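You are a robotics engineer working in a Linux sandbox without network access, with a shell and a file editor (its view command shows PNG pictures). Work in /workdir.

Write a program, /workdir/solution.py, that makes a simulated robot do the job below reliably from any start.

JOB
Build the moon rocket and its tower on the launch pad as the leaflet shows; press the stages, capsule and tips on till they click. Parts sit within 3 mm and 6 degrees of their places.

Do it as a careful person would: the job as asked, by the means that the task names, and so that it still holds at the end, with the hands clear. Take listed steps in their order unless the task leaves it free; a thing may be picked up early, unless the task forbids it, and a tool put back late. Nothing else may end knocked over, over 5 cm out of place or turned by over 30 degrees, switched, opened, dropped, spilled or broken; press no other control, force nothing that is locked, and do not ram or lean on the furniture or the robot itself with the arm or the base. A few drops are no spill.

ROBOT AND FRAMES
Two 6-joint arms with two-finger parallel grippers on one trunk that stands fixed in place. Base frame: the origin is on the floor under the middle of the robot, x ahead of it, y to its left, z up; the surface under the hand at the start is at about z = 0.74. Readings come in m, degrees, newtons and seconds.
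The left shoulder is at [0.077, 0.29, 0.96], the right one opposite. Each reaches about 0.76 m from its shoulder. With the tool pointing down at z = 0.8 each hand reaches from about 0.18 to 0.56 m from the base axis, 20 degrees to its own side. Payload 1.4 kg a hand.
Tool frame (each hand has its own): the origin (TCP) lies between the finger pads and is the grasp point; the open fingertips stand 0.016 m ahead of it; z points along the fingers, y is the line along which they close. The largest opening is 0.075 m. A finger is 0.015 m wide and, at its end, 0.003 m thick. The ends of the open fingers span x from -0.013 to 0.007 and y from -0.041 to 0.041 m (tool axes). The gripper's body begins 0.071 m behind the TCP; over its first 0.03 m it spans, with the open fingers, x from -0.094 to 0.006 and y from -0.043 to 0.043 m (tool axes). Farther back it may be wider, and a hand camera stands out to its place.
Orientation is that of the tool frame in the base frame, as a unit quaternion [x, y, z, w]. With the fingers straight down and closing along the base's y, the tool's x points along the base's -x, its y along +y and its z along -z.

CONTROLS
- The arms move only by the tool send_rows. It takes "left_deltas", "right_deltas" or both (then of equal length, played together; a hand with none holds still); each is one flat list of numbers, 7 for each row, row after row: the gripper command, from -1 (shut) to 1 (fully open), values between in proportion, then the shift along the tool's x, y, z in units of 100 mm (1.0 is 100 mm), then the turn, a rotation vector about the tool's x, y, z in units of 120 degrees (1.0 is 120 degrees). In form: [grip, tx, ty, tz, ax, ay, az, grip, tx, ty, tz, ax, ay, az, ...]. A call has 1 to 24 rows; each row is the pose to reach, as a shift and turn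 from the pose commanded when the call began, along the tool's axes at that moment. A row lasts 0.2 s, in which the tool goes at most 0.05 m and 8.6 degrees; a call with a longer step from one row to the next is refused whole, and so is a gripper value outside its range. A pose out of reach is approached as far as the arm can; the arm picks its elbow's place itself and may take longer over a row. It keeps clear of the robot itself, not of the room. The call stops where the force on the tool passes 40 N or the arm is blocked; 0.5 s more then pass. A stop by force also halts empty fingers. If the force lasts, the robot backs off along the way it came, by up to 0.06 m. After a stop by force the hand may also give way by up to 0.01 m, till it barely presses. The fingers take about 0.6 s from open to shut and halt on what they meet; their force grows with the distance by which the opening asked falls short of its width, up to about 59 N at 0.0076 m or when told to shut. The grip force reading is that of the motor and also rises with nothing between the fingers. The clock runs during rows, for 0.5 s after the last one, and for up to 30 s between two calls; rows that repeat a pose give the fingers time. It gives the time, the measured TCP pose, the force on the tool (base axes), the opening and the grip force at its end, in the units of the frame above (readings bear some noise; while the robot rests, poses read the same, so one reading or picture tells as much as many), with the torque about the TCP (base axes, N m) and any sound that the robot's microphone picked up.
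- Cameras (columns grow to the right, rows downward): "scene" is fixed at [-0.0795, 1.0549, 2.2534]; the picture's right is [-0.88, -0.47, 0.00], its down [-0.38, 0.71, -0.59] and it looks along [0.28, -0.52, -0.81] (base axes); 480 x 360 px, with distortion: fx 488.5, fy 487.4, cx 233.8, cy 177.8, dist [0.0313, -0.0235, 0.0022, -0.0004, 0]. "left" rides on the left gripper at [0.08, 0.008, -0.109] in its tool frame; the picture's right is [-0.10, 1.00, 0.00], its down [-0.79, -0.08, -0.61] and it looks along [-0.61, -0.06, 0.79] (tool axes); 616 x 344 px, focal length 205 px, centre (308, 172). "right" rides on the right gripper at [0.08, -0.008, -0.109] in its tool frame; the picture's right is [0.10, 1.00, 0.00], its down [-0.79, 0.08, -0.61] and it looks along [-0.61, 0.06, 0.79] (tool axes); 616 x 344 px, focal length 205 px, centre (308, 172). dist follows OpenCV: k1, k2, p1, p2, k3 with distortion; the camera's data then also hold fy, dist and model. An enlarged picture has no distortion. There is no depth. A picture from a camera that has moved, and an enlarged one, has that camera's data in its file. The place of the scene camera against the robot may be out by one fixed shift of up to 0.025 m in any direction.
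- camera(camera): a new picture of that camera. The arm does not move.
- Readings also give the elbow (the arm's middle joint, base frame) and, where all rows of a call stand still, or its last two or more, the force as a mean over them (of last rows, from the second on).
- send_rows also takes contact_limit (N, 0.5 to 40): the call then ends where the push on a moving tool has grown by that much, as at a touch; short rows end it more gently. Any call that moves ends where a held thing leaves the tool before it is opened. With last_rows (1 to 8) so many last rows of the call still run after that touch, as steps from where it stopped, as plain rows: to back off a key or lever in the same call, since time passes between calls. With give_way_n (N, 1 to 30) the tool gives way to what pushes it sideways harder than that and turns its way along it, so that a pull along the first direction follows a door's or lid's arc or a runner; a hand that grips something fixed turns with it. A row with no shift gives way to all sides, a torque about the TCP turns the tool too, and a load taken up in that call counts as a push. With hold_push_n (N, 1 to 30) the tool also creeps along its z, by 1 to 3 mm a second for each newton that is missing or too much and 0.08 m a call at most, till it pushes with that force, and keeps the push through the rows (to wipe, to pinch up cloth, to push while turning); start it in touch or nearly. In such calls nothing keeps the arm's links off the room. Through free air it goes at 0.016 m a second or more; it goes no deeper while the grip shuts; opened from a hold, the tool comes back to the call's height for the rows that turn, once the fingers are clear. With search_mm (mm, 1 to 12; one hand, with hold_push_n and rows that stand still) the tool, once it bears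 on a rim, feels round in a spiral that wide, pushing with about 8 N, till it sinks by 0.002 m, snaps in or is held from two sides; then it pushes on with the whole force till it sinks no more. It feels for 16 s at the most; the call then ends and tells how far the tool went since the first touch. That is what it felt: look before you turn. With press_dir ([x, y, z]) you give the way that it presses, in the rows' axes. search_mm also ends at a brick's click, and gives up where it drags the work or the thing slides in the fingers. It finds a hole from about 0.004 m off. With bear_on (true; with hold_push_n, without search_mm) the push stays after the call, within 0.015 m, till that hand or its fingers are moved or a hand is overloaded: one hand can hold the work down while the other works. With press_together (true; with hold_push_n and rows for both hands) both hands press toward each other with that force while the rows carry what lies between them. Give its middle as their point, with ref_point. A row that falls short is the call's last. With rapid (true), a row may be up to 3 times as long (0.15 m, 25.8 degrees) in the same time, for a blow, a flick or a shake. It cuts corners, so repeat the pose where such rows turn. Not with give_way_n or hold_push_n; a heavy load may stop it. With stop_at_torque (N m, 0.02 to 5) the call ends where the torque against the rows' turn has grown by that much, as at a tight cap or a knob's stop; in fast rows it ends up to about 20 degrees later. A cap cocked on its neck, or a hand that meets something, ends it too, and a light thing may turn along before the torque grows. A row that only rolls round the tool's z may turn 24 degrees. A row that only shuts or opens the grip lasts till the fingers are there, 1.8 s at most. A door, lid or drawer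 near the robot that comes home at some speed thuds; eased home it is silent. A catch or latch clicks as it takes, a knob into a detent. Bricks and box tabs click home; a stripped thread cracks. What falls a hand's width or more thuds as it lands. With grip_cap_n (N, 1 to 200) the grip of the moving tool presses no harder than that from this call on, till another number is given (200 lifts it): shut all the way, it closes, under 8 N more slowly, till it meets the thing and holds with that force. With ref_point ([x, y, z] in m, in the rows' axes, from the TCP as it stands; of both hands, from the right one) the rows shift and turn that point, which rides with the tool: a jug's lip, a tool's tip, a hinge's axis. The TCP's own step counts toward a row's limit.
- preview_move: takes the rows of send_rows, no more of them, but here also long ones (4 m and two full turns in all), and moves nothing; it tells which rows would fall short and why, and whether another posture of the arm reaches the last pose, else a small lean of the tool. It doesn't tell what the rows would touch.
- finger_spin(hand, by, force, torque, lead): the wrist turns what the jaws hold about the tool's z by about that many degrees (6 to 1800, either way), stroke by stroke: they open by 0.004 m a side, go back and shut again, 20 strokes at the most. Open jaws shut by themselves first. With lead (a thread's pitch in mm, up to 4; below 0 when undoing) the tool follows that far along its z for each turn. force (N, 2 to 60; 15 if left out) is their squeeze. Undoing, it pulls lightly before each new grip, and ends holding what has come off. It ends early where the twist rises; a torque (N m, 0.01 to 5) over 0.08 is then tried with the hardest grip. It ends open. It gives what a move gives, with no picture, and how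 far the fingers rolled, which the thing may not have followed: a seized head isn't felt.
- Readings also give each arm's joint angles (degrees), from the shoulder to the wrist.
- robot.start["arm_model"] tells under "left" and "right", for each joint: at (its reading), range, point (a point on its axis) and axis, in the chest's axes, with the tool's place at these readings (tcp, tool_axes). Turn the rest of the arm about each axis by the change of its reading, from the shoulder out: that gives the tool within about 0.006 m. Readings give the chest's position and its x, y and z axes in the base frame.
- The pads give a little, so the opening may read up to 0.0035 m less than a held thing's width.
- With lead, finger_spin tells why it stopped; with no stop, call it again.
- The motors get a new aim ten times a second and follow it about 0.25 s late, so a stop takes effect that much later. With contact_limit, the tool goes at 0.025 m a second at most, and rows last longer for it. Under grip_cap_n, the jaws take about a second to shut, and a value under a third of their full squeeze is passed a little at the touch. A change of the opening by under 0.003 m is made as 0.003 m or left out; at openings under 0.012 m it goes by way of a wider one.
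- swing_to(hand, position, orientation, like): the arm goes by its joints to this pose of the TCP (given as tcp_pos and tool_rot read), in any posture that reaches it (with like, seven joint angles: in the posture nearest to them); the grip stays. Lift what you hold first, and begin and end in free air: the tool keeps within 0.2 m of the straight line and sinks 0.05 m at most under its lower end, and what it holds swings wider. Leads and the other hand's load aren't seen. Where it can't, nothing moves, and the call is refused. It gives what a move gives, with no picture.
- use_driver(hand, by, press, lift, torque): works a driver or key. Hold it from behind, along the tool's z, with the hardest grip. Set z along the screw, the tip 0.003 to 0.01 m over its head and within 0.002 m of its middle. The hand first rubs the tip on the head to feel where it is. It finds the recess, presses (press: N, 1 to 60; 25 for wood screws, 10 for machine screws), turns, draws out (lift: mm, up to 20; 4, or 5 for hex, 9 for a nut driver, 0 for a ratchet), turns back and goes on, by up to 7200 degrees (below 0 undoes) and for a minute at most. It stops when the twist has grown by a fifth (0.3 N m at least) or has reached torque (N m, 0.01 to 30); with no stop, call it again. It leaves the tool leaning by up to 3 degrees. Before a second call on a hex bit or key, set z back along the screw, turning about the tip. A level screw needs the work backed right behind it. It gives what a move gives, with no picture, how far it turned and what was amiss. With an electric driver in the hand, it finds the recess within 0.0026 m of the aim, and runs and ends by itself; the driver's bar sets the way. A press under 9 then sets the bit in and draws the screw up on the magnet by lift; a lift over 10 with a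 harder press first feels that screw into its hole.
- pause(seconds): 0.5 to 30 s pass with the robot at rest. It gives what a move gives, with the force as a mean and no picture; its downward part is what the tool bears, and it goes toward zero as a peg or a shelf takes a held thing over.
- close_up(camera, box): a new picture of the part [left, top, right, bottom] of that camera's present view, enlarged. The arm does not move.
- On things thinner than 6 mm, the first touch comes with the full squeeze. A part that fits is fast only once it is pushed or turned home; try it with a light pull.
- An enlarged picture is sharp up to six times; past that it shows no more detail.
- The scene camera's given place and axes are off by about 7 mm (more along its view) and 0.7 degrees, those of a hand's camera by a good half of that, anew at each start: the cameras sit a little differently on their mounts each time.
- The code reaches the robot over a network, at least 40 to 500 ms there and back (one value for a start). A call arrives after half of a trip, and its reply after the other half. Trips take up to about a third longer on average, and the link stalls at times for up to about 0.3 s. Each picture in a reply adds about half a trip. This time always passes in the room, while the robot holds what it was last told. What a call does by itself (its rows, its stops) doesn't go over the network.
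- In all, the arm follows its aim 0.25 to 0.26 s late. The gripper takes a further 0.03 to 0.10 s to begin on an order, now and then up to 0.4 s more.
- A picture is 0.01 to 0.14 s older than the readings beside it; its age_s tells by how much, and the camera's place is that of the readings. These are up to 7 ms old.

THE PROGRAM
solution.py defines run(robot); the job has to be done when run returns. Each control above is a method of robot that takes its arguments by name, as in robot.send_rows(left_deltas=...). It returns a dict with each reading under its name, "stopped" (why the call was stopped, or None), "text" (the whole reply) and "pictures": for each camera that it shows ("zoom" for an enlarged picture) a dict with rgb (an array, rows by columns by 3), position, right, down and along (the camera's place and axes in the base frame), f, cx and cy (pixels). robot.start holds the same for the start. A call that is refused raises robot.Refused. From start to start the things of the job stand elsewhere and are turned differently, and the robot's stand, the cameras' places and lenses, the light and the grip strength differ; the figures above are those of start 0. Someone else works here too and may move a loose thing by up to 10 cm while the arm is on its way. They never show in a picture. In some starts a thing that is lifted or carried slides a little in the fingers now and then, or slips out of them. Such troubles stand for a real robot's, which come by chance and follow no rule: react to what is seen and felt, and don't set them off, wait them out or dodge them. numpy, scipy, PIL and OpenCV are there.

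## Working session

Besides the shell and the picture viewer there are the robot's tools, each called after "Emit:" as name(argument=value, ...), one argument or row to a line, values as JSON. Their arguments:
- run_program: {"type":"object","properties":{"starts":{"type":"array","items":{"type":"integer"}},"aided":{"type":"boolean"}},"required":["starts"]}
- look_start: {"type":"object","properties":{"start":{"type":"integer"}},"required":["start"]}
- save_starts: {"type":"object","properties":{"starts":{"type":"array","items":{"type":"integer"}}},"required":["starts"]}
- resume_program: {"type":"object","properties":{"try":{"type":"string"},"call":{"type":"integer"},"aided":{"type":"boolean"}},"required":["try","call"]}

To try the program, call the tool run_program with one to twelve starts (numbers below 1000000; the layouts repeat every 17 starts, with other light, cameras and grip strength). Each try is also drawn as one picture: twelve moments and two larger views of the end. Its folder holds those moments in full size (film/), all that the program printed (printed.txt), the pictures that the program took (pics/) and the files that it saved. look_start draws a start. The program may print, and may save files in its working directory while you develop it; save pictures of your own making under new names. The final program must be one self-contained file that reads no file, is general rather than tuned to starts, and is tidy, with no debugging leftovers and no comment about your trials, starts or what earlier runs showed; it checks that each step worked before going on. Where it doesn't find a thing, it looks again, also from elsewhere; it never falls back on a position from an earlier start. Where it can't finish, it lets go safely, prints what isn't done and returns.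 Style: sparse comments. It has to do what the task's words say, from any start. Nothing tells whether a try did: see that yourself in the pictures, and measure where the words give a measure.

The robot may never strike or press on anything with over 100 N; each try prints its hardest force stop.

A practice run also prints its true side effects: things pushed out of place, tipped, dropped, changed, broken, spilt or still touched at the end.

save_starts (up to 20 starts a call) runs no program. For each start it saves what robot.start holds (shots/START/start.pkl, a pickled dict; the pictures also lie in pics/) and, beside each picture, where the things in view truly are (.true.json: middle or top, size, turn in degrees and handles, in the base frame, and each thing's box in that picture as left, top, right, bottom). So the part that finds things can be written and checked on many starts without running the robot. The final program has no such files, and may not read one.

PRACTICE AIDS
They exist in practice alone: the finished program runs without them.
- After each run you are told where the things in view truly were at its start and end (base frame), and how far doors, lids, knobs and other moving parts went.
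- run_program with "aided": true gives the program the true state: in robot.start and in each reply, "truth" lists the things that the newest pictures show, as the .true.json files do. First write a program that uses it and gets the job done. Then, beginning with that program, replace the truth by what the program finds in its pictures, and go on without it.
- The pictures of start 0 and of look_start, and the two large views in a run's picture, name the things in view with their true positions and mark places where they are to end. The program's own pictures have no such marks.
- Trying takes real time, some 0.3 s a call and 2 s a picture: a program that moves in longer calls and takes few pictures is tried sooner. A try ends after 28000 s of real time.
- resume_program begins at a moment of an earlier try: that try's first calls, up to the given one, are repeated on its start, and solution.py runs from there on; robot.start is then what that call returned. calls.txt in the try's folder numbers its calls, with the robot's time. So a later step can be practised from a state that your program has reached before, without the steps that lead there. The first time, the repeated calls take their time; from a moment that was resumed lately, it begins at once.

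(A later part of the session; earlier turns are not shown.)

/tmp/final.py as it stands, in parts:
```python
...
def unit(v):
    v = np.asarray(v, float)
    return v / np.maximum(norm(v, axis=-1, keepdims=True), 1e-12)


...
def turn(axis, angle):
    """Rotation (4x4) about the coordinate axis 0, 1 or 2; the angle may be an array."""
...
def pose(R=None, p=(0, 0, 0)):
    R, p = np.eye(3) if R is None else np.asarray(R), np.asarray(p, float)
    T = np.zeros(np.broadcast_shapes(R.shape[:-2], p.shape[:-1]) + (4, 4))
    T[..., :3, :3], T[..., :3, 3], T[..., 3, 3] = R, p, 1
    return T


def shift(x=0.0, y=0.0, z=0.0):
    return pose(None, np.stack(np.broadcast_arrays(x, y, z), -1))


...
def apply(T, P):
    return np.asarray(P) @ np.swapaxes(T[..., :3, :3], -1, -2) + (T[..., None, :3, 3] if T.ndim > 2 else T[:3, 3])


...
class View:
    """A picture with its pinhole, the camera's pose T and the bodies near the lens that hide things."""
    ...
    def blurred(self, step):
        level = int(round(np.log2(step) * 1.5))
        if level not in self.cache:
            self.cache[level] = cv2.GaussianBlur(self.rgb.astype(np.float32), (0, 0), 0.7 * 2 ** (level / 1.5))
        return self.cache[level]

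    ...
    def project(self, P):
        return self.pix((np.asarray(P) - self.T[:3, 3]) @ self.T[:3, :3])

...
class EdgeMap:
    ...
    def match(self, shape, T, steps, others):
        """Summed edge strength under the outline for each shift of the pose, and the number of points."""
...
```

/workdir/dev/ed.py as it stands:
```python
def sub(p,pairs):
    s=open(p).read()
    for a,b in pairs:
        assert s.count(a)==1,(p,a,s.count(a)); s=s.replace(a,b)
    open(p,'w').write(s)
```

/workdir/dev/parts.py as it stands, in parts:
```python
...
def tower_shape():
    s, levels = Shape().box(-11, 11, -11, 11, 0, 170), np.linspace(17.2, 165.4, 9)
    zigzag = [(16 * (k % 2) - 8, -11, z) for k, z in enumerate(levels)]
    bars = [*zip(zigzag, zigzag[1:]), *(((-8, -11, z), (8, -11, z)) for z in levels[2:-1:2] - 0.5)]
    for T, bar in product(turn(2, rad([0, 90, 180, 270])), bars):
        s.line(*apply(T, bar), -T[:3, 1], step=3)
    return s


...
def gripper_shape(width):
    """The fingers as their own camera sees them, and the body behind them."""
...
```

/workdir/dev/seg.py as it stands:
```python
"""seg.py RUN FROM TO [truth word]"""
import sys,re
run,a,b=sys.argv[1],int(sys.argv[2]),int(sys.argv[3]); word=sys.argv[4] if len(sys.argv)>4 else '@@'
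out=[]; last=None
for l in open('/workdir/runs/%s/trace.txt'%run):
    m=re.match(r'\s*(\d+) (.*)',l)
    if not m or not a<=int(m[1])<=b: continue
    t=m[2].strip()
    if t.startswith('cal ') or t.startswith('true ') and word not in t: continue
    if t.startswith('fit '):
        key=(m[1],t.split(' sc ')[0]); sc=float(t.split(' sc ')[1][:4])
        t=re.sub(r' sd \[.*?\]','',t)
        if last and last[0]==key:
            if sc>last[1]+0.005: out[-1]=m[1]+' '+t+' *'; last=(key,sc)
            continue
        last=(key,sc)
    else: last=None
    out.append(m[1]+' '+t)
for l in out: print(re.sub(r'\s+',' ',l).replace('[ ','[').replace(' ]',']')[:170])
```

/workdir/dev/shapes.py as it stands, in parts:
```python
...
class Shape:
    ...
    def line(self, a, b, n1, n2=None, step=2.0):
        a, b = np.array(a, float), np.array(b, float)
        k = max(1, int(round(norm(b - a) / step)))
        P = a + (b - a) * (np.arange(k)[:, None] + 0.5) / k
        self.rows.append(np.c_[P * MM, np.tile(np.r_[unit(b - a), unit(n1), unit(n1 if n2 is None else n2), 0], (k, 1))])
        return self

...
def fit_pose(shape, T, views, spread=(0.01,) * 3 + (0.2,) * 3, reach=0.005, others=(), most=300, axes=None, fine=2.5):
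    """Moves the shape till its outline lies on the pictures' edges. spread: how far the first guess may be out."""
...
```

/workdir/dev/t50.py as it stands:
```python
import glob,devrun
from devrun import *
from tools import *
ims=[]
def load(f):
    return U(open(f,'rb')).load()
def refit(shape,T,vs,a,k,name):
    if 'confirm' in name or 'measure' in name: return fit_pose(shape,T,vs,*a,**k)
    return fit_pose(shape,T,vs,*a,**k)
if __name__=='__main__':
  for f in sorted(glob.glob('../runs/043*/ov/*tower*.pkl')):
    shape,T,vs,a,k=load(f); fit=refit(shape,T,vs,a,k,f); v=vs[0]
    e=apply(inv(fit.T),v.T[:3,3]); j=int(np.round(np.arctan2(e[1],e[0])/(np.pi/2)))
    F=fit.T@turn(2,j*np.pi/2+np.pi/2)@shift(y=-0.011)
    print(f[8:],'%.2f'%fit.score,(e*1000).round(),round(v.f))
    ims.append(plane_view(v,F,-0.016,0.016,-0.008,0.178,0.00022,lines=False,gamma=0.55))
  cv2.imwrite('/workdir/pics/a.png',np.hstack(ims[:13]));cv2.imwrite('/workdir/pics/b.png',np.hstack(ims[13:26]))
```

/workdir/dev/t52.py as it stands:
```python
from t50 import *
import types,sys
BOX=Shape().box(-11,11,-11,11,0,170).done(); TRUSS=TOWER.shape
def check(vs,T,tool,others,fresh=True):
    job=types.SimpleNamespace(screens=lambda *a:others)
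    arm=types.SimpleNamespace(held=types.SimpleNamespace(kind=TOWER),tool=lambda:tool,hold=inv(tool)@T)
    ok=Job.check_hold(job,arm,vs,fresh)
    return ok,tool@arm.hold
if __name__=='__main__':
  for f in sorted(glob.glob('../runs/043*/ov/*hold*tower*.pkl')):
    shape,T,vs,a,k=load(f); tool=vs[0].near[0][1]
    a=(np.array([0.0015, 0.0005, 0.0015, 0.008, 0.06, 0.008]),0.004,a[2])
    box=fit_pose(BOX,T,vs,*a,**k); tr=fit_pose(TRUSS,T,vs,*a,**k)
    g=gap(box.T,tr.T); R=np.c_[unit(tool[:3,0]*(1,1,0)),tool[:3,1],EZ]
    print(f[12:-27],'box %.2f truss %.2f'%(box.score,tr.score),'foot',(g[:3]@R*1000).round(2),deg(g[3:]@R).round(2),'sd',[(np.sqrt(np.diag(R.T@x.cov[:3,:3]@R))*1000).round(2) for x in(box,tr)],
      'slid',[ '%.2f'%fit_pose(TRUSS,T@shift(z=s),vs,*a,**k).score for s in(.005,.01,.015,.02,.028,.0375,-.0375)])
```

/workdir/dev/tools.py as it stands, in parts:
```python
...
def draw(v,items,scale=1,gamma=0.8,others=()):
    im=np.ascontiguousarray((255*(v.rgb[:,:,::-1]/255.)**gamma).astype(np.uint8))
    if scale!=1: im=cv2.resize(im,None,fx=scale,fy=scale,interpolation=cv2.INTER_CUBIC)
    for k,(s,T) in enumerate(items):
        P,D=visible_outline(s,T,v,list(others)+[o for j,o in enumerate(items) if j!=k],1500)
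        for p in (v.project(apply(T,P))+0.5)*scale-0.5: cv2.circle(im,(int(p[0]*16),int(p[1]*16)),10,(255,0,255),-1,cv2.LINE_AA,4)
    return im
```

```bash
cd /workdir/dev; cat ../runs/042_start107/pics/866_zoom.json; echo; cat > t53.py <<'E'
from t52 import *
import json
def view(run,n,hand,width=0.0213):
    j=json.load(open('../runs/%s/pics/%03d_zoom.json'%(run,n))); j['rgb']=cv2.imread('../runs/%s/pics/%03d_zoom.png'%(run,n))[:,:,::-1]
    v=View(j,pose(np.array([j['right'],j['down'],j['along']]).T,j['position']),np.zeros(2))
    u,_,w=np.linalg.svd(v.T[:3,:3]); v.T[:3,:3]=u@w
    tool=v.T@inv(MOUNT[hand]); v.near=[(gripper_shape(width),tool,-0.0015)]
    return v,tool
def locate(v,tool):
    best=None
    y=tool[:3,1]; z=unit(EZ-y*y[2]); R=np.c_[np.cross(y,z),y,z]
    for h in np.arange(0.1,0.175,0.004):
      for a in(-5,0,5):
        for dy in (-0.004,0,0.004):
          T=pose(R,tool[:3,3]+0.006*tool[:3,2]+dy*y)@turn(1,rad(a))@shift(z=-h)
          f=fit_pose(TRUSS,T,[v],(0.004,0.004,0.004,0.05,0.1,0.05),0.005,axes=tool[:3,:3])
          if best is None or f.score*f.count>best.score*best.count: best=f
    return best
if __name__=='__main__':
  ims=[];keep=[]
  for n,hand in((866,'right'),(869,'right'),(874,'right'),(881,'right'),(932,'right'),(962,'left'),(966,'left'),(970,'left'),(978,'left')):
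    v,tool=view('042_start107',n,hand); b=locate(v,tool); 
    print(n,'%.2f %d'%(b.score,b.count),(apply(inv(b.T),tool[:3,3])*1000).round(1))
    v.cache={}; keep.append((n,v,tool,b.T))
    TOWER.shape=BOX; ok,T=check([v],b.T,tool,[]); TOWER.shape=TRUSS
    print('   old check',ok,(apply(inv(b.T),T[:3,3])*1000).round(1),'%.2f'%fit_pose(BOX,b.T,[v],(0.0015,0.0005,0.0015,0.008,0.06,0.008),0.004,axes=tool[:3,:3]).score)
    ims.append(draw(v,[(TRUSS,b.T)]))
  pickle.dump(keep,open('k107.pkl','wb'))
  cv2.imwrite('/workdir/pics/a.png',np.vstack([np.hstack(ims[k:k+3]) for k in(0,3,6)]))
E
python3 t53.py
```

```text
{"position": [0.4032, -0.0173, 0.9547], "right": [-0.0858, 0.993, -0.0807], "down": [0.2604, 0.1005, 0.9602], "along": [0.9616, 0.0614, -0.2672], "f": 257.3, "cx": 301.9, "cy": 216.0, "age_s": 0.028}
866 0.78 226 [  0.9  -3.3 131. ]
   old check True [-0.6 -0.   0.8] 0.82
869 0.79 219 [ -1.7  -3.5 129.7]
   old check True [ 0.  -0.  -0.1] 0.86
874 0.77 218 [ -1.4  -3.5 129.5]
   old check True [ 0.5 -0.  -0.8] 0.81
881 0.74 226 [ -1.3  -3.6 129.8]
   old check True [ 0.4  0.  -0.3] 0.80
932 0.76 219 [ -2.6  -3.6 130. ]
   old check True [ 0.  -0.1 -0. ] 0.85
962 0.61 215 [-10.1   4.9 133.1]
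   old check True [ 9.1 -1.8  3.9] 0.65
966 0.80 182 [  7.    1.8 120.7]
   old check True [ 0.1  0.  -0.1] 0.87
970 0.80 182 [  6.6   1.9 119.2]
   old check True [ 0.4  0.  -0.4] 0.90
978 0.81 187 [  6.2   2.2 120.7]
   old check True [-0.1  0.   0.2] 0.85
```

View /workdir/pics/a.png

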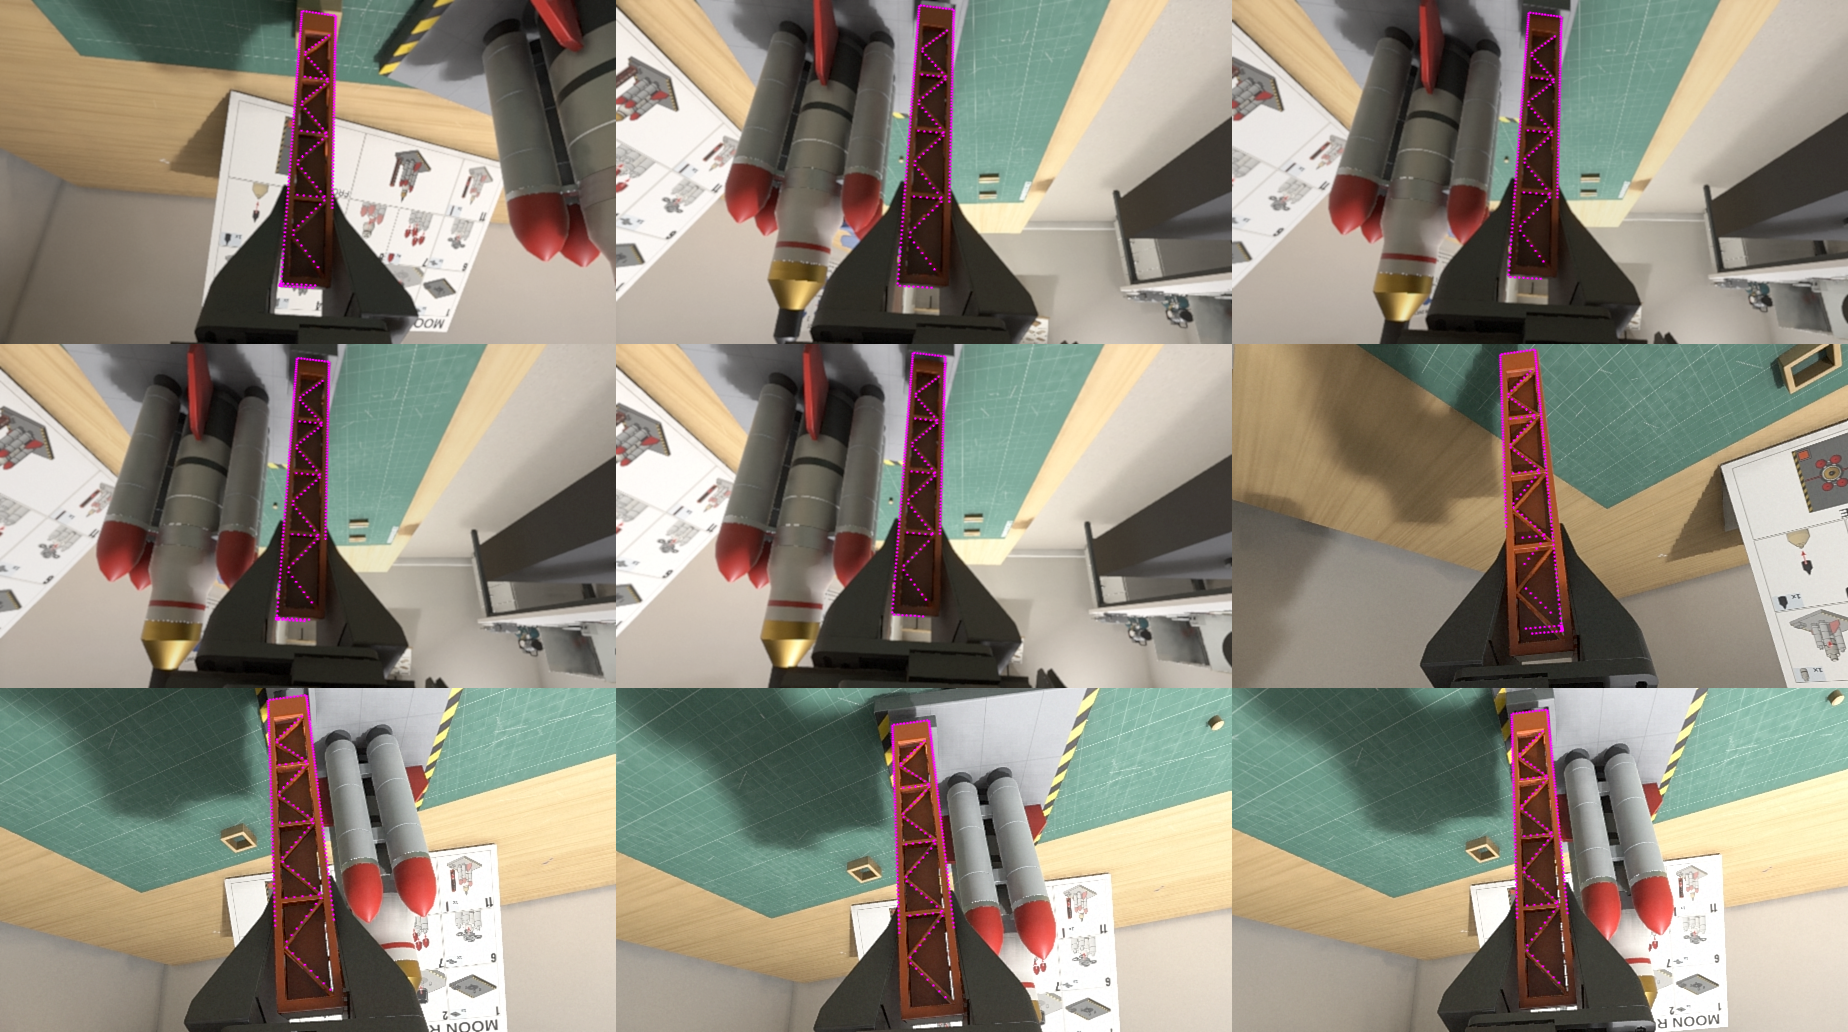

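```bash
cd /workdir/dev; grep -n "does not go on" ../runs/043_start48/trace.txt ../runs/043_start40/trace.txt; n=$(grep "does not go on" ../runs/043_start48/trace.txt | awk '{print $1}'); python3 seg.py 043_start48 $((n-105)) $((n-55)) pair
```

```text
../runs/043_start48/trace.txt:464: 328 SETBACK the booster pair does not go on
../runs/043_start40/trace.txt:456: 267 SETBACK the fin does not go on
223 fit check_hold booster pair sc 0.79 n 271 d [0.1 0.7 0.8 -0.9 0. -0.1] true [1.9 -1.1 -0.8] y-90.0 t0
223 fit sight_host launch pad sc 0.87 n 509 d [-0.3 0.5 -0.3 0.2 0.1 0.] true [1.9 -0.3 -0.7] y-90.0 t0
224 true short booster pair+ [35. -1. 84. 0. 0.]
224 line err [-0.1 -0.3 -1.1 0.4 -0. -0.1] F [0.8 -0.3 1.1] w 57.9
225 true short booster pair+ [36. -0. 75. 0. 0.]
225 line err [0.3 -0.4 -0. -0.2 0.2 -0.] F [0.6 -0.7 0.5] w 57.9
226 true short booster pair+ [36. -0. 71. 0. 0.]
226 line err [0.5 -0.6 2.7 -0.2 0. -0.1] F [0.5 -0.3 3.8] w 57.9
226 LOWER booster pair True [0.4 -0.9 -0. -0.2 0. -0.1]
227 push err [-0.1 0.2 -0.3 -0.2 0.1 -0.] F [-0.8 0. 5.3] w 57.9 [-0. -0. -4.]
228 push err [-0.1 0.1 0.3 -0.2 0.2 -0.] F [-1.9 1.3 0.] w 57.9 [0. 0. 0.]
229 grip 71.9 -> 72.0 f 0.0
230 line err [-0.2 -0.1 1.6 -0.2 -0.2 0.3] F [-0.7 -0.1 -1.5] w 72.0
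232 fit confirm booster pair sc 0.87 n 217 d [0.2 0. 0.2 0.2 0.2 0.] true [1.9 -0.6 -0.5] y-90.0 t0
232 DONE booster pair False
232 PLAN t338 cpu29 booster pair [538.3 476.1 748.] left cost 1.3 w59 tilt -23->-23 seat H[-3.2 0. 80.2]
233 go left [21. 39. 76. 41. 5. 20.]
236 fit measure booster pair sc 0.74 n 235 d [0.3 -0.4 -0.7 -0.1 -0.2 -0.1] true [1.5 0.3 0.2] y3.0 t0
237 line err [1.5 0.2 1.1 -0. -0.2 -0.1] F [-1.6 -0.3 0.5] w 75.0
239 fit measure booster pair sc 0.79 n 238 d [0.4 -0.3 0.3 -0. 0.2 -0.1] true [1.1 0.6 -0.1] y3.0 t0
240 line err [0.8 -1.3 0.2 -0. -0.3 -0.1] F [-2.8 -0.5 0.7] w 75.0
241 line err [0.7 1.1 -0.1 -0. -0. 0.4] F [-2.5 -0.9 -0.5] w 75.0
241 settle err [0.7 1.1 -0.1 -0. -0. 0.4] F [-2.5 -0.9 -0.5] w 75.0
242 grip 0.0 -> 58.2 f 20.6
243 line err [-1.8 -0.6 -3.4 -0.3 0.8 0.1] F [0.3 -0.4 -0.8] w 58.2
244 line err [1.2 -0.5 -0.6 0.1 -0.1 0.1] F [1.9 0.2 -0.4] w 58.2
246 fit check_hold booster pair sc 0.77 n 232 d [-0.1 -0.1 0.5 -1. -0.1 -0.4] true [1.3 0.3 -0.1] y2.0 t1
246 seat
247 true short booster pair- [-40. -1. 136. 6. 1.]
247 go left [-7. 18. 99. 57. 20. 83.]
249 fit check_hold booster pair sc 0.75 n 237 d [0. 2.3 0.6 -0.2 -1. 4.6] true [1.6 0.5 -0.6] y-84.0 t1 *
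250 fit sight_pad group sc 0.82 n 273 d [0.4 0.1 -0.1 0.1 0.2 0.1]
251 true short booster pair- [-35. 1. 134. 3. 0.]
251 line err [0.7 -1. -1.7 -0.2 0.1 -0.] F [-1. -0.2 -0.6] w 57.9
251 settle err [0.7 -1. -1.7 -0.2 0.1 -0.] F [-1. -0.2 -0.6] w 57.9
252 true short booster pair- [-37. 1. 90. 3. 0.]
252 line err [0.4 0.9 -0.5 0.1 0. -0.] F [0.4 -1.1 -0.3] w 57.9
255 fit check_hold booster pair sc 0.73 n 400 d [0. 0.6 0.4 -0.4 0. 0.5] true [2. -0.8 -0.4] y-87.0 t0
255 fit sight_host launch pad sc 0.87 n 409 d [-0.7 0.1 -0.1 0.2 0.1 -0.] true [1.9 -0. -0.9] y-90.0 t0
256 true short booster pair- [-36. -1. 82. 2. 0.]
256 line err [-1. -0.9 -2.4 0. 0.1 -0.2] F [-0.8 0.3 -0.2] w 57.9
257 line err [0.2 -0.5 6.6 0. -0.2 -0.1] F [-0.9 -0.1 5.9] w 57.9
258 push err [-0. -0.5 2.7 -0.1 -0.1 -0.2] F [-0.7 -0.1 6.] w 57.9 [-1.4 1.7 -2.5]
258 LOWER booster pair False [0.1 -0.6 10.3 -0.1 -0.1 -0.2]
259 true short booster pair- [-36. 0. 92. 3. 0.]
259 line err [0.7 -0.1 0.6 0. 0.2 -0.] F [-0.3 -0.5 -0.4] w 57.9
262 fit check_hold booster pair sc 0.74 n 401 d [0.1 0.6 0.4 -0.4 0. 0.5] true [1.2 -0.1 0.2] y-87.0 t0
262 fit sight_host launch pad sc 0.87 n 431 d [-0.5 -0.1 -0.3 0.2 0. -0.1] true [1.7 0.2 -0.7] y-90.0 t0
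263 true short booster pair- [-36. -1. 84. 3. 0.]
263 line err [-0.6 0.7 -0.3 0.1 0.1 0.1] F [-0.5 0.4 0.5] w 57.9
264 true short booster pair- [-35. 0. 81. 3. 1.]
264 line err [0.2 -0.2 4.8 0.2 -0. -0.1] F [-1.2 1.3 4.1] w 57.9
265 line err [0.2 0.3 7.8 0.2 -0. -0.] F [-0.3 0.1 6.8] w 57.9
266 push err [0.1 0.3 2.8 0.2 0. -0.1] F [-1.4 -0.5 4.8] w 57.9 [-0.7 -2.1 -2.5]
266 LOWER booster pair False [0. 0.5 10.4 0.2 0. -0.1]
267 true short booster pair- [-35. 0. 91. 3. 1.]
267 line err [-0.1 0.2 0.4 0. 0.1 -0.1] F [-0.4 0.1 -1.] w 57.9
270 fit check_hold booster pair sc 0.74 n 400 d [0. 0.6 0.4 -0.1 -0. 0.6] true [1.7 -0.4 -0.4] y-87.0 t1
270 fit sight_host launch pad sc 0.87 n 433 d [-0.5 0.2 -0.1 0.2 0.1 -0.] true [1.7 -0.2 -0.8] y-90.0 t0
271 true short booster pair- [-38. 1. 85. 3. 0.]
271 line err [0.4 -0.3 0.5 -0. 0.1 0.1] F [-0.2 -1. 0.9] w 57.9
272 line err [0.4 0.2 6. -0. 0.2 0.1] F [1. 0.7 7.3] w 57.9
273 true short booster pair- [-36. 0. 81. 3. 0.]
273 push err [-0.5 -2.3 0.7 -0.8 0.2 0.] F [-0.8 -0.1 5.6] w 57.8 [-0.7 -2.1 -2.5]
```

```bash
cd /workdir/dev; n=$(grep "does not go on" ../runs/043_start40/trace.txt | awk '{print $1}'); python3 seg.py 043_start40 $((n-100)) $((n-50)) fin
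```

```text
168 fit measure fin sc 0.54 n 102 d [-0.5 0.6 0.1 -0.3 -0.9 -0.8] true [-2. -7.8 -0.6] y-24.0 t0
169 line err [0.8 -0.5 -0.6 0. -0.1 0.2] F [0.1 0.3 1.9] w 24.4
172 fit measure fin sc 0.58 n 101 d [0.3 0.1 -0.3 -0.1 -0. -0.2] true [-2.4 -7.8 -0.3] y-24.0 t0
173 line err [-1.4 0.3 -0.7 0.1 0.5 0.1] F [-0.5 0.2 0.6] w 24.4
174 line err [-0. 0.8 -1.4 0. -0.1 -0.] F [-1.3 1.7 0.4] w 24.4
174 settle err [-0. 0.8 -1.4 0. -0.1 -0.] F [-1.3 1.7 0.4] w 24.4
175 grip 0.0 -> 3.2 f 26.0
176 line err [1.7 0.5 0.9 -0.1 -0.3 0.2] F [-0.3 -0.5 -1.4] w 3.2
177 line err [0.5 0.8 0.3 0.1 -0. -0.1] F [-0.6 0.4 -1.9] w 3.2
179 fit check_hold fin sc 0.78 n 11 d [-0.2 -0.6 1.1 0.8 -0.6 -0.6] true [0.2 -3.6 -3.2] y-24.0 t1 *
179 seat
180 true tail fin- [33.3 -79.2 69. 126. 16.]
181 true tail fin- [0.8 -33. 75. -179. 16.]
181 go left [-24. 35. 88. 52. -3. -28.]
183 fit check_hold fin sc 0.84 n 12 d [0.2 -0. 0. -0.1 -0.3 0.2] true [8.2 0.3 -8.3] y93.0 t16
184 fit sight_pad group sc 0.70 n 442 d [-0.3 0.3 0.4 -0. -0.1 -0.]
184 settle err [0.4 -1.2 -1.1 -0.1 0.3 -0.] F [-1.3 0.1 -0.] w 3.2
185 true tail fin- [0.9 -32.1 60. -179. 16.]
185 line err [0.5 -1.2 0.2 -0.3 -0. 0.1] F [0.2 -0.9 0.3] w 3.2
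187 fit check_hold fin sc 0.86 n 12 d [0.2 -0. 0. -0.1 -0.2 0.1] true [7.3 0.3 -8.4] y93.0 t16
187 fit sight_host tail unit sc 0.68 n 25 d [0.4 -1.2 0. -0. -0. 0.] true [1.7 0.6 0.3] y-87.0 t0
188 true tail fin- [1. -28.1 55. -179. 16.]
188 line err [1.1 -0. 0.6 0. -0. -0.1] F [-1.4 0.1 0.6] w 3.2
189 true tail fin- [0.9 -31.1 47. -179. 16.]
189 line err [-1.4 -0.6 0.1 -0. -0. -0.2] F [0.1 0.5 0.3] w 3.2
190 true tail fin- [-0.1 -31. 38. -179. 16.]
190 line err [-1.3 0.6 -0.5 0.3 0.2 0.1] F [0.1 -0.2 1.1] w 3.2
191 line err [-1.2 0.6 5.9 0. 0.3 -0.] F [0.1 0.2 5.8] w 3.2
192 push err [-1.7 0.5 2.4 0. 0.2 -0.] F [-0.8 0.3 6.1] w 3.2 [2. -0.9 -2.5]
192 LOWER fin False [-1.8 0.5 14.2 0. 0.2 -0.]
193 true tail fin- [-1.1 -32. 59. -179. 16.]
193 line err [-0.8 0.7 -1.5 -0.1 0.1 0.1] F [-0.4 0.5 -0.2] w 3.2
195 fit check_hold fin sc 0.87 n 12 d [0.2 -0. 0.1 -0.1 -0.3 0.1] true [7.8 0.8 -8.] y93.0 t16
195 fit sight_host tail unit sc 0.68 n 27 d [0.4 -0.7 0. -0. -0. 0.] true [1.6 0.1 0.3] y-89.0 t0
196 true tail fin- [-1. -28. 55. -179. 16.]
196 line err [0.2 0.7 0.2 -0.1 0.1 0.1] F [-1.2 -0.5 0.2] w 3.2
197 true tail fin- [1. -28.1 47. -179. 16.]
197 line err [0.3 -0.8 0.7 -0. 0.1 -0.1] F [-0.5 0.4 1.] w 3.2
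198 true tail fin- [-0. -30. 39. -179. 16.]
198 line err [-1.4 0.7 -0.3 0.2 0.4 0.] F [0.5 -0.9 0.4] w 3.2
199 true tail fin- [-1.1 -31. 37. -179. 16.]
199 line err [-2.1 -0.1 6. 0.3 0.2 0.] F [0.8 -0.2 5.5] w 3.2
200 push err [-2.2 0. 2.3 0.2 0.3 -0.1] F [-1.5 0.3 5.4] w 3.2 [2.2 -0.1 -2.5]
200 LOWER fin False [-2.4 0.1 14.6 0.2 0.3 -0.1]
201 true tail fin- [-1. -30. 59. -179. 16.]
201 line err [0.3 0.4 -1.3 -0.1 -0.1 -0.1] F [1. 0.8 -0.2] w 3.2
203 fit check_hold fin sc 0.86 n 12 d [0.2 -0. 0.1 -0. -0.3 0.1] true [8.2 1.1 -8.2] y93.0 t16
203 fit sight_host tail unit sc 0.72 n 30 d [0.6 -0.8 0. -0. -0. 0.] true [1.5 0.2 0.3] y-89.0 t0
204 true tail fin- [-1. -30. 54. -179. 15.]
204 line err [0.6 -0. 0.1 0. -0.2 0.1] F [-0.9 -0.2 1.] w 3.2
205 true tail fin- [-1.1 -32. 44. -179. 16.]
205 line err [-1.7 -0.1 -2.1 -0.1 0.4 -0.] F [-0.3 0.2 0.8] w 3.2
206 true tail fin- [-1.1 -32. 37. -179. 16.]
206 line err [-0.9 0.1 0.3 0.2 0.4 -0.] F [0.4 0.5 5.1] w 3.2
207 line err [-0.5 0.5 7.7 0.2 0.3 0.] F [-0.8 -0.4 6.3] w 3.2
208 push err [-0.2 -0. 2.5 0.1 0.2 0.] F [0.3 -0.5 5.4] w 3.2 [1.6 -1.5 -2.5]
208 LOWER fin False [-0.3 0. 14.1 0.1 0.2 0.]
209 true tail fin- [-1. -30. 59. -179. 16.]
209 line err [1.1 0.6 -1.3 -0.1 -0. -0.2] F [-0.1 -0.5 -0.2] w 3.2
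211 fit check_hold fin sc 0.84 n 12 d [0.3 -0. 0.1 -0. -0.3 0.1] true [7.2 0.4 -8.2] y93.0 t16
211 fit sight_host tail unit sc 0.73 n 31 d [0.7 -0.3 0. -0. -0. 0.] true [1.4 -0.3 0.3] y-89.0 t0
212 true tail fin- [-0. -30. 53. -179. 15.]
212 line err [-1.2 -0.1 -1.3 0.1 0. -0.3] F [-1.2 0. -0.2] w 3.2
213 true tail fin- [1. -29.1 45. -179. 15.]
213 line err [0.4 -0.4 -0.1 -0. 0. 0.2] F [-0.4 -0.5 -0.1] w 3.2
214 true tail fin- [-0. -30. 38. -179. 16.]
214 line err [-1.3 0.1 1.1 0.1 0.3 0.] F [-0.6 1.2 0.6] w 3.2
215 line err [-1.3 0.7 6.4 -0.1 0.4 -0.1] F [-2. 0.7 6.] w 3.2
216 push err [-1.6 0.3 2.7 -0.1 0.4 -0.1] F [-2.1 0.7 6.1] w 3.2 [2.1 -0.7 -2.5]
216 LOWER fin False [-1.9 0.2 14.4 -0.1 0.4 -0.1]
217 true tail fin- [-0. -30. 59. -179. 16.]
217 line err [0.9 -0.1 -0.7 0.1 0.1 0.] F [0. -0.4 -0.3] w 3.2
```

```bash
cd /workdir/runs; ls | sed 's/_.*//' | uniq -c | tail -22 | tr '\n' ' '; echo; for d in 0[234]*; do if [ -f $d/printed.txt ]; then grep -h "slipped" $d/printed.txt | sed "s/^/$d /"; fi; done | sed 's/ has slipped out of the fingers; trying again//' | tr '\n' ';'; echo; cat 03[3-9]*/printed.txt 04*/printed.txt | grep "trying again" | sort | uniq -c | sort -rn
```

```text
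      1 024       6 025       6 026       1 027       1 028       1 029       3 030       1 031       1 032       1 033       6 034       3 035       2 036       6 037       6 038       6 039       1 040       6 041       6 042       6 043       1 044       1 045 
034_start52 the launch tower;039_start42 the second stage;041_start68 the tail unit;043_start40 the booster pair;
     19 the booster tip is not home yet; trying again
     17 the left hand did not get there; trying again
      7 the booster tip has not clicked; trying again
      6 the first stage is not home yet; trying again
      5 the second stage is not home yet; trying again
      4 the capsule is not home yet; trying again
      3 the launch tower does not go on; trying again
      3 the fin does not go on; trying again
      3 the booster tip is not where it was; trying again
      3 the booster pair does not go on; trying again
      2 the spike is not where it was; trying again
      2 the launch tower is not where it was; trying again
      2 the first stage is not where it was; trying again
      2 the fingers closed beside the launch tower; trying again
      2 the fingers closed beside the booster tip; trying again
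      2 the capsule has not stayed on; trying again
      2 the booster pair is not where it was; trying again
      1 the yoke is not where it was; trying again
      1 the tail unit has slipped out of the fingers; trying again
      1 the spike has not stayed on; trying again
      1 the spike has not clicked; trying again
      1 the second stage has slipped out of the fingers; trying again
      1 the second stage has not stayed on; trying again
      1 the right hand did not get there; trying again
      1 the launch tower is not home yet; trying again
      1 the launch tower has slipped out of the fingers; trying again
      1 the capsule is not where it was; trying again
      1 the capsule has shifted in the fingers; trying again
      1 the booster pair has slipped out of the fingers; trying again
```

```bash
cd /workdir/dev; for r in 043_start40 041_start68; do n=$(grep "SETBACK.*slipped" ../runs/$r/trace.txt | awk '{print $1}'); python3 seg.py $r $((n-6)) $((n+32)) @ | cut -c1-140; done; grep -h "left the tool" ../runs/0[34]*/trace.txt | cut -c1-200 | head
```

```text
372 fit measure booster pair sc 0.78 n 218 d [-0.3 -0.1 -0.1 -0.1 -0.1 -0.] true [1.7 0.5 -0.4] y176.0 t90
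373 line err [0. 0. 0.2 -0. -0. -0.2] F [-0.8 1.4 0.6] w 72.1
374 line err [0. 0.3 -1.2 0.2 -0. 0.1] F [1. -0.2 -0.6] w 72.1
374 settle err [0. 0.3 -1.2 0.2 -0. 0.1] F [1. -0.2 -0.6] w 72.1
375 grip 0.0 -> 58.1 f 20.1
376 line err [0.7 1. -2.8 0.4 0.2 0.2] F [-1.7 1.7 -1.1] w 58.1
377 !! stopped in row 4 (left hand): the held thing left the tool; the commanded pose is now the measured one ['stopped in row 4 (left hand)
377 SETBACK the booster pair has slipped out of the fingers
377 seek
379 go left [50. -20. 114. 51. 0. 0.]
380 go right [7. 29. 94. 48. -8. 62.]
386 go right [-10. 22. 103. 66. -45. -66.]
392 go right [-12. -25. 120. 55. 0. 0.]
393 go left [-47. 25. 109. 1. 21. -50.]
398 fit measure booster pair sc 0.21 n 575 d [1.5 1.1 -1.5 -1.1 -2. -0.4] true [4.9 5.7 -58.5] y176.0 t90
398 fit measure second stage sc 0.74 n 366 d [-0.5 0. 0.1 0.8 -0.2 0.2] true [2.2 0.1 -0.] y148.0 t98
398 fit measure booster tip sc 0.75 n 159 d [-0.3 -0.3 -0.1 -0.2 -0.4 1.9] true [2.4 -0.6 -0.4] y-3.0 t101 *
398 fit measure spike sc 0.19 n 97 d [1.2 1.5 0.3 0. 0.1 1.9] true [114.6 -99.2 0.2] y-55.0 t90
398 SEARCH [('booster pair', array([382., -148., 760.]), 90), ('spike', array([437., -201., 756.]), 90)] lost []
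398 PLAN t598 cpu60 booster pair [382. -148.3 760.5] left cost 3.2 w59 tilt -22->67 seat H[9.8 0. 80.1]
399 go left [-42. 64. 43. 67. 23. 77.]
402 fit measure booster pair sc 0.21 n 232 d [-10.1 2.1 0.3 -1.4 0.9 -3.3] true [-13. -20.6 -0.8] y175.0 t90
402 SETBACK the booster pair is not where it was
402 seek
404 go left [50. -20. 115. 50. 0. 0.]
405 go right [5. 24. 93. 78. -12. 82.]
84 line err [0.4 -0. -0.1 0.2 0.1 0.] F [-1. 0.3 -0.6] w 55.9
84 settle err [0.4 -0. -0.1 0.2 0.1 0.] F [-1. 0.3 -0.6] w 55.9
85 grip 0.0 -> 43.5 f 18.9
86 line err [0.8 1.1 1. 0.2 -0.2 -0.2] F [0.5 -0.1 -0.9] w 43.5
87 line err [-0.7 1.3 0.5 0.2 -0.2 -0.1] F [0.3 -0.9 0.] w 43.5
89 fit check_hold tail unit sc 0.83 n 173 d [0.1 -0. -0.1 -0. -0.6 -0.2] true [-14.3 5.7 0.] y-170.0 t1
89 seat
90 !! stopped in row 6 (left hand): the held thing left the tool; the commanded pose is now the measured one ['heard: thud', 'stopped in row
90 SETBACK the tail unit has slipped out of the fingers
90 seek
92 go left [-5. 22. 105. 54. -21. 68.]
98 go left [37. 28. 90. 59. 22. 72.]
104 go left [-11. -1. 120. 42. -33. -110.]
109 fit measure tail unit sc 0.12 n 383 d [-0.7 1.4 -0.2 0.1 0.3 3.] true [-40.5 9.1 -120.] y-176.0 t0
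109 fit measure first stage sc 0.73 n 420 d [0.3 0.1 -0. 0.2 0.2 -0.1] true [-17.9 6.3 0.2] y-134.0 t90
109 fit measure fin sc 0.68 n 371 d [0.2 0.1 0.2 -0.1 -0. -0.] true [-14.4 6.8 -0.7] y-88.0 t0
109 SEARCH [('tail unit', array([386., 414., 748.]), 0)] lost []
109 PLAN t126 cpu24 tail unit [386.5 413.7 748.] left cost 1.6 w44 tilt -30->-30 seat H[-0. 6.4 47.]
110 go left [8. 16. 119. 40. -32. -88.]
113 fit measure tail unit sc 0.74 n 220 d [-0.3 0.7 -0.2 0.1 -0. -0.2] true [-15.2 5.6 0.2] y-176.0 t0
114 line err [-0.7 0.6 -0.9 0. 0.2 -0.2] F [0.8 -0.9 0.2] w 64.4
116 fit measure tail unit sc 0.75 n 213 d [0.6 -0.1 0.2 -0.2 -0.1 0.1] true [-15.7 5.6 0.] y-176.0 t0
117 line err [-1.3 -0.1 -0.4 -0.1 0.3 0.2] F [0.4 -0.4 0.2] w 64.4
118 line err [-0.4 0.2 1.1 -0. 0. 0.1] F [-0.8 -0.5 0.3] w 64.4
118 settle err [-0.4 0.2 1.1 -0. 0. 0.1] F [-0.8 -0.5 0.3] w 64.4
119 grip 0.0 -> 43.0 f 22.1
120 line err [0.4 -0.1 0.2 0.1 -0.1 0.1] F [-0.7 0.3 -1.] w 43.0
121 line err [-0.3 -2. 1. 0. -0.2 0.2] F [0.3 0.1 -1.9] w 43.0
 148    !! stopped in row 2 (left hand): the held thing left the tool; the commanded pose is now the measured one ['heard: crash', 'stopped in row 2 (left hand): the held thing left the tool; the comm
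 149    !! stopped in row 2 (left hand): the held thing left the tool; the commanded pose is now the measured one ['heard: crash', 'stopped in row 2 (left hand): the held thing left the tool; the comm
 126    !! stopped in row 2 (left hand): the held thing left the tool; the commanded pose is now the measured one ['heard: crash', 'stopped in row 2 (left hand): the held thing left the tool; the comm
 157    !! stopped in row 2 (left hand): the held thing left the tool; the commanded pose is now the measured one ['heard: crash', 'stopped in row 2 (left hand): the held thing left the tool; the comm
 684    !! stopped in row 10 (left hand): the held thing left the tool; the commanded pose is now the measured one ['stopped in row 10 (left hand): the held thing left the tool; the commanded pose is 
 703    !! stopped in row 10 (left hand): the held thing left the tool; the commanded pose is now the measured one ['stopped in row 10 (left hand): the held thing left the tool; the commanded pose is 
 726    !! stopped in row 1 (left hand): the held thing left the tool; the commanded pose is now the measured one ['stopped in row 1 (left hand): the held thing left the tool; the commanded pose is no
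 748    !! stopped in row 10 (left hand): the held thing left the tool; the commanded pose is now the measured one ['stopped in row 10 (left hand): the held thing left the tool; the commanded pose is 
 768    !! stopped in row 10 (left hand): the held thing left the tool; the commanded pose is now the measured one ['heard: crash, pop', 'stopped in row 10 (left hand): the held thing left the tool; t
 665    !! stopped in row 7 (left hand): the held thing left the tool; the commanded pose is now the measured one ['stopped in row 7 (left hand): the held thing left the tool; the commanded pose is no
```

```bash
cd /workdir/dev; cat > t51.py <<'E'
from t52 import *
def prof(v,F,a,b):
    a,b=np.array(a,float)*MM,np.array(b,float)*MM
    P=a+(b-a)*np.linspace(0.2,0.8,12)[:,None]
    offs=np.arange(-4,7.01,0.1)
    uv=v.project(apply(F,P[:,None]+offs[:,None]*MM*EZ)).astype(np.float32)
    im=cv2.remap(v.blurred(1),uv[...,0],uv[...,1],cv2.INTER_CUBIC).mean(0)
    L=np.log(im+18).mean(1); g=np.gradient(L)*10
    i=np.argmax(g[:70]); j=i+np.argmin(g[i:])
    return offs[i],offs[j]-offs[i],g[i],-g[j]
rows={}
L=np.linspace(17.2,165.4,9)
for f in sorted(glob.glob('../runs/043*/ov/*hold*tower*.pkl')):
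    shape,T,vs,a,k=load(f); fit=fit_pose(BOX,T,vs,np.array([0.0015, 0.0005, 0.0015, 0.008, 0.06, 0.008]),0.004,a[2],**k); v=vs[0]
    e=apply(inv(fit.T),v.T[:3,3]); j=int(np.round(np.arctan2(e[1],e[0])/(np.pi/2)))
    F=fit.T@turn(2,j*np.pi/2+np.pi/2)@shift(y=-0.011)
    r=[prof(v,F,(-8,0,z),(8,0,z)) for z in L[2:-1:2]-0.5]
    r+=[prof(v,F,(-8,0,L[k]),(8,0,L[k+1])) for k in (0,2,4,6)]
    r+=[prof(v,F,(8,0,L[k]),(-8,0,L[k+1])) for k in (1,3,5,7)]
    rows.setdefault(0,[]).append(r)
r=np.array(rows[0]); np.set_printoptions(precision=2)
for k in range(4): print(np.median(r[...,k],0),'\n   ',r[...,k].std(0))
E
python3 t51.py
```

```text
[-0.1  -0.1   0.35  0.15  0.4   0.3   0.3  -0.1   0.    0.45 -0.1 ] 
    [0.68 0.74 0.73 0.5  0.68 0.58 0.63 0.57 0.78 0.9  1.16]
[2.7  2.4  2.2  4.05 3.   2.35 2.05 2.75 2.15 2.1  2.2 ] 
    [0.97 0.76 0.16 0.7  0.45 0.41 0.35 0.52 0.35 0.56 0.98]
[0.46 0.44 0.5  0.33 0.31 0.3  0.25 0.18 0.2  0.21 0.07] 
    [0.11 0.11 0.16 0.09 0.08 0.1  0.13 0.05 0.1  0.09 0.14]
[0.4  0.69 0.79 0.31 0.32 0.28 0.31 0.18 0.26 0.27 0.16] 
    [0.19 0.15 0.23 0.11 0.14 0.1  0.16 0.06 0.05 0.12 0.13]
```

```bash
cd /workdir/dev; python3 - <<'E'
from ed import sub
sub('parts.py',[("""    for T, bar in product(turn(2, rad([0, 90, 180, 270])), bars):
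        s.line(*apply(T, bar), -T[:3, 1], step=3)
""","""    for T, bar in product([turn(2, rad(yaw)) @ shift(z=z) for yaw in (0, 90, 180, 270) for z in (0.1, 2.5)], bars):
        s.line(*apply(T, bar), -T[:3, 1], step=4)
""")])
E
python3 t52.py
```

```text
start107/ov/0791 box 0.90 truss 0.80 foot [-0.1  0.1 -0.1] [-0.1 -0.3 -0. ] sd [array([1.1, 0.2, 1.4]), array([0.7, 0.1, 0.4])] slid ['0.65', '0.51', '0.53', '0.48', '0.46', '0.75', '0.70']
start107/ov/0794 box 0.89 truss 0.77 foot [0.4 0.1 0.4] [-0.1 -0.2  0. ] sd [array([1.1, 0.2, 1.4]), array([0.7, 0.1, 0.4])] slid ['0.60', '0.49', '0.55', '0.46', '0.47', '0.74', '0.66']
start107/ov/0801 box 0.89 truss 0.79 foot [0.1 0.  0.1] [-0.1 -0.3 -0.1] sd [array([0.8, 0.1, 1.1]), array([0.5, 0.1, 0.3])] slid ['0.65', '0.51', '0.52', '0.52', '0.50', '0.76', '0.68']
start40/ov/1084 box 0.96 truss 0.83 foot [-0.2 -0.  -0.2] [ 0.1 -0.1 -0. ] sd [array([1.1, 0.2, 1.4]), array([0.7, 0.1, 0.6])] slid ['0.68', '0.53', '0.57', '0.54', '0.54', '0.77', '0.69']
start40/ov/1087 box 0.91 truss 0.78 foot [-0.1  0.  -0. ] [ 0.  0. -0.] sd [array([1.1, 0.2, 1.4]), array([0.7, 0.1, 0.5])] slid ['0.67', '0.53', '0.52', '0.54', '0.51', '0.72', '0.68']
start40/ov/1092 box 0.91 truss 0.78 foot [-0.1 -0.  -0.1] [ 0.   0.1 -0. ] sd [array([0.8, 0.1, 1.2]), array([0.5, 0.1, 0.5])] slid ['0.68', '0.53', '0.55', '0.55', '0.54', '0.73', '0.68']
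start41/ov/0887 box 0.90 truss 0.79 foot [ 0.4 -0.   0.6] [ 0.   0.2 -0. ] sd [array([1.1, 0.2, 1.4]), array([0.7, 0.1, 0.4])] slid ['0.63', '0.56', '0.60', '0.52', '0.52', '0.74', '0.67']
start41/ov/0893 box 0.91 truss 0.77 foot [ 0.9 -0.1  0.9] [0.  0.1 0. ] sd [array([1.1, 0.2, 1.4]), array([0.7, 0.1, 0.4])] slid ['0.63', '0.53', '0.58', '0.56', '0.54', '0.72', '0.65']
start41/ov/0912 box 0.91 truss 0.77 foot [-0.3 -0.1 -0.1] [ 0.  0. -0.] sd [array([0.7, 0.1, 0.5]), array([0.4, 0.1, 0.4])] slid ['0.64', '0.48', '0.49', '0.51', '0.51', '0.70', '0.64']
start41/ov/0916 box 0.90 truss 0.79 foot [ 0.1 -0.   0.1] [ 0.  -0.1 -0. ] sd [array([0.7, 0.1, 0.5]), array([0.4, 0.1, 0.4])] slid ['0.60', '0.48', '0.52', '0.53', '0.50', '0.70', '0.68']
start41/ov/0922 box 0.93 truss 0.81 foot [-0.1 -0.  -0. ] [ 0.  -0.1 -0. ] sd [array([0.6, 0.1, 0.4]), array([0.3, 0.1, 0.3])] slid ['0.64', '0.46', '0.53', '0.55', '0.52', '0.73', '0.73']
start48/ov/1043 box 0.97 truss 0.85 foot [-0.2  0.  -0. ] [ 0.  -0.2 -0. ] sd [array([0.8, 0.1, 0.4]), array([0.5, 0.1, 0.4])] slid ['0.67', '0.52', '0.57', '0.54', '0.53', '0.76', '0.70']
start48/ov/1046 box 0.95 truss 0.82 foot [-0.3  0.  -0. ] [ 0.  -0.2 -0. ] sd [array([0.8, 0.1, 0.4]), array([0.5, 0.1, 0.4])] slid ['0.70', '0.54', '0.57', '0.54', '0.53', '0.71', '0.71']
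start48/ov/1052 box 0.91 truss 0.79 foot [-0.1  0.  -0.1] [ 0. -0.  0.] sd [array([0.6, 0.1, 0.4]), array([0.3, 0.1, 0.3])] slid ['0.68', '0.52', '0.55', '0.58', '0.55', '0.74', '0.68']
start49/ov/0850 box 0.94 truss 0.83 foot [-0.2  0.1 -0.1] [-0.1  0.   0. ] sd [array([1. , 0.2, 1.4]), array([0.7, 0.1, 0.5])] slid ['0.71', '0.55', '0.57', '0.55', '0.50', '0.79', '0.70']
start49/ov/0853 box 0.96 truss 0.85 foot [0.  0.1 0.1] [-0.1  0.1  0. ] sd [array([1. , 0.2, 1.4]), array([0.7, 0.1, 0.5])] slid ['0.70', '0.55', '0.57', '0.56', '0.52', '0.79', '0.71']
start49/ov/0859 box 0.95 truss 0.85 foot [0. 0. 0.] [0.  0.2 0. ] sd [array([0.8, 0.1, 1.2]), array([0.5, 0.1, 0.4])] slid ['0.67', '0.54', '0.57', '0.57', '0.56', '0.78', '0.73']
start50/ov/0872 box 0.90 truss 0.79 foot [0.3 0.  0.6] [0.  0.6 0. ] sd [array([1.2, 0.2, 1.4]), array([0.8, 0.1, 0.5])] slid ['0.62', '0.43', '0.56', '0.49', '0.44', '0.77', '0.60']
start50/ov/0875 box 0.89 truss 0.79 foot [0.5 0.  0.8] [-0.1  0.9  0. ] sd [array([1.2, 0.2, 1.4]), array([0.7, 0.1, 0.5])] slid ['0.68', '0.46', '0.47', '0.52', '0.46', '0.72', '0.64']
start50/ov/0882 box 0.77 truss 0.72 foot [ 0.8 -0.   1. ] [-0.   1.4 -0. ] sd [array([1. , 0.2, 1.2]), array([0.6, 0.1, 0.5])] slid ['0.71', '0.40', '0.45', '0.49', '0.47', '0.63', '0.61']
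```

```bash
cd /workdir/dev; cat > t54.py <<'E'
import re,glob,numpy as np
out=[]
for f in sorted(glob.glob('/workdir/runs/03[4-9]*/trace.txt')+glob.glob('/workdir/runs/04*/trace.txt')):
    g={}
    for l in open(f):
        m=re.match(r'\s*(\d+)\s+fit check_hold (.*) sc (\S+) n (\d+) d \[(.*?)\] sd .*?(true \[(.*?)\] y(\S+) t(\S+))?$',l.strip())
        if m and m[7]: g.setdefault(int(m[1]),[]).append((m[2],float(m[3]),int(m[4]),np.array(m[5].split(),float),np.array(m[7].split(),float),m[9]))
    for n,v in g.items():
        first=v[0]; best=first
        for o in v[1:]:
            if o[1]>max(best[1],first[1]+0.12) and o[2]>0.5*first[2]: best=o
        if best is not first or abs(best[4][2])>3: out.append('%s %d %s first %.2f/%d dz %.1f -> %.2f/%d dz %.1f moved %.1f tilt %s'%(f[14:-10],n,first[0],first[1],first[2],first[4][2],best[1],best[2],best[4][2],np.linalg.norm(best[4]-first[4]),best[5]))
seen=set()
for o in out:
    k=(o.split()[0],o.split(' first ')[0].split(None,2)[2],int(o.split()[1])//60)
    if k not in seen: print(o)
    seen.add(k)
E
python3 t54.py; ls ../runs/*/ov/*.pkl | grep -v tower | sed 's#/ov/.*##' | uniq -c
```

```text
034_start57 887 launch tower first 0.88/97 dz 3.7 -> 0.88/97 dz 3.7 moved 0.0 tilt 1
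034_start64 737 capsule first 0.09/87 dz -40.7 -> 0.09/87 dz -40.7 moved 0.0 tilt 0
035_start11 210 launch tower first 0.85/105 dz 3.2 -> 0.85/105 dz 3.2 moved 0.0 tilt 2
037_start38 192 booster pair first 0.26/204 dz -33.3 -> 0.68/135 dz -22.7 moved 10.9 tilt 16
     45 ../runs/015_start11
     40 ../runs/015_start4
     19 ../runs/035_start1
     40 ../runs/035_start11
     22 ../runs/035_start13
      2 ../runs/043_start107
      2 ../runs/043_start40
      2 ../runs/043_start41
      2 ../runs/043_start48
      2 ../runs/043_start49
      2 ../runs/043_start50Traceback (most recent call last):
  File "/workdir/dev/t54.py", line 15, in <module>
    k=(o.split()[0],o.split(' first ')[0].split(None,2)[2],int(o.split()[1])//60)
                    ~~~~~~~~~~~~~~~~~~~~~~~~~~~~~~~~~~~^^^
IndexError: list index out of range
```

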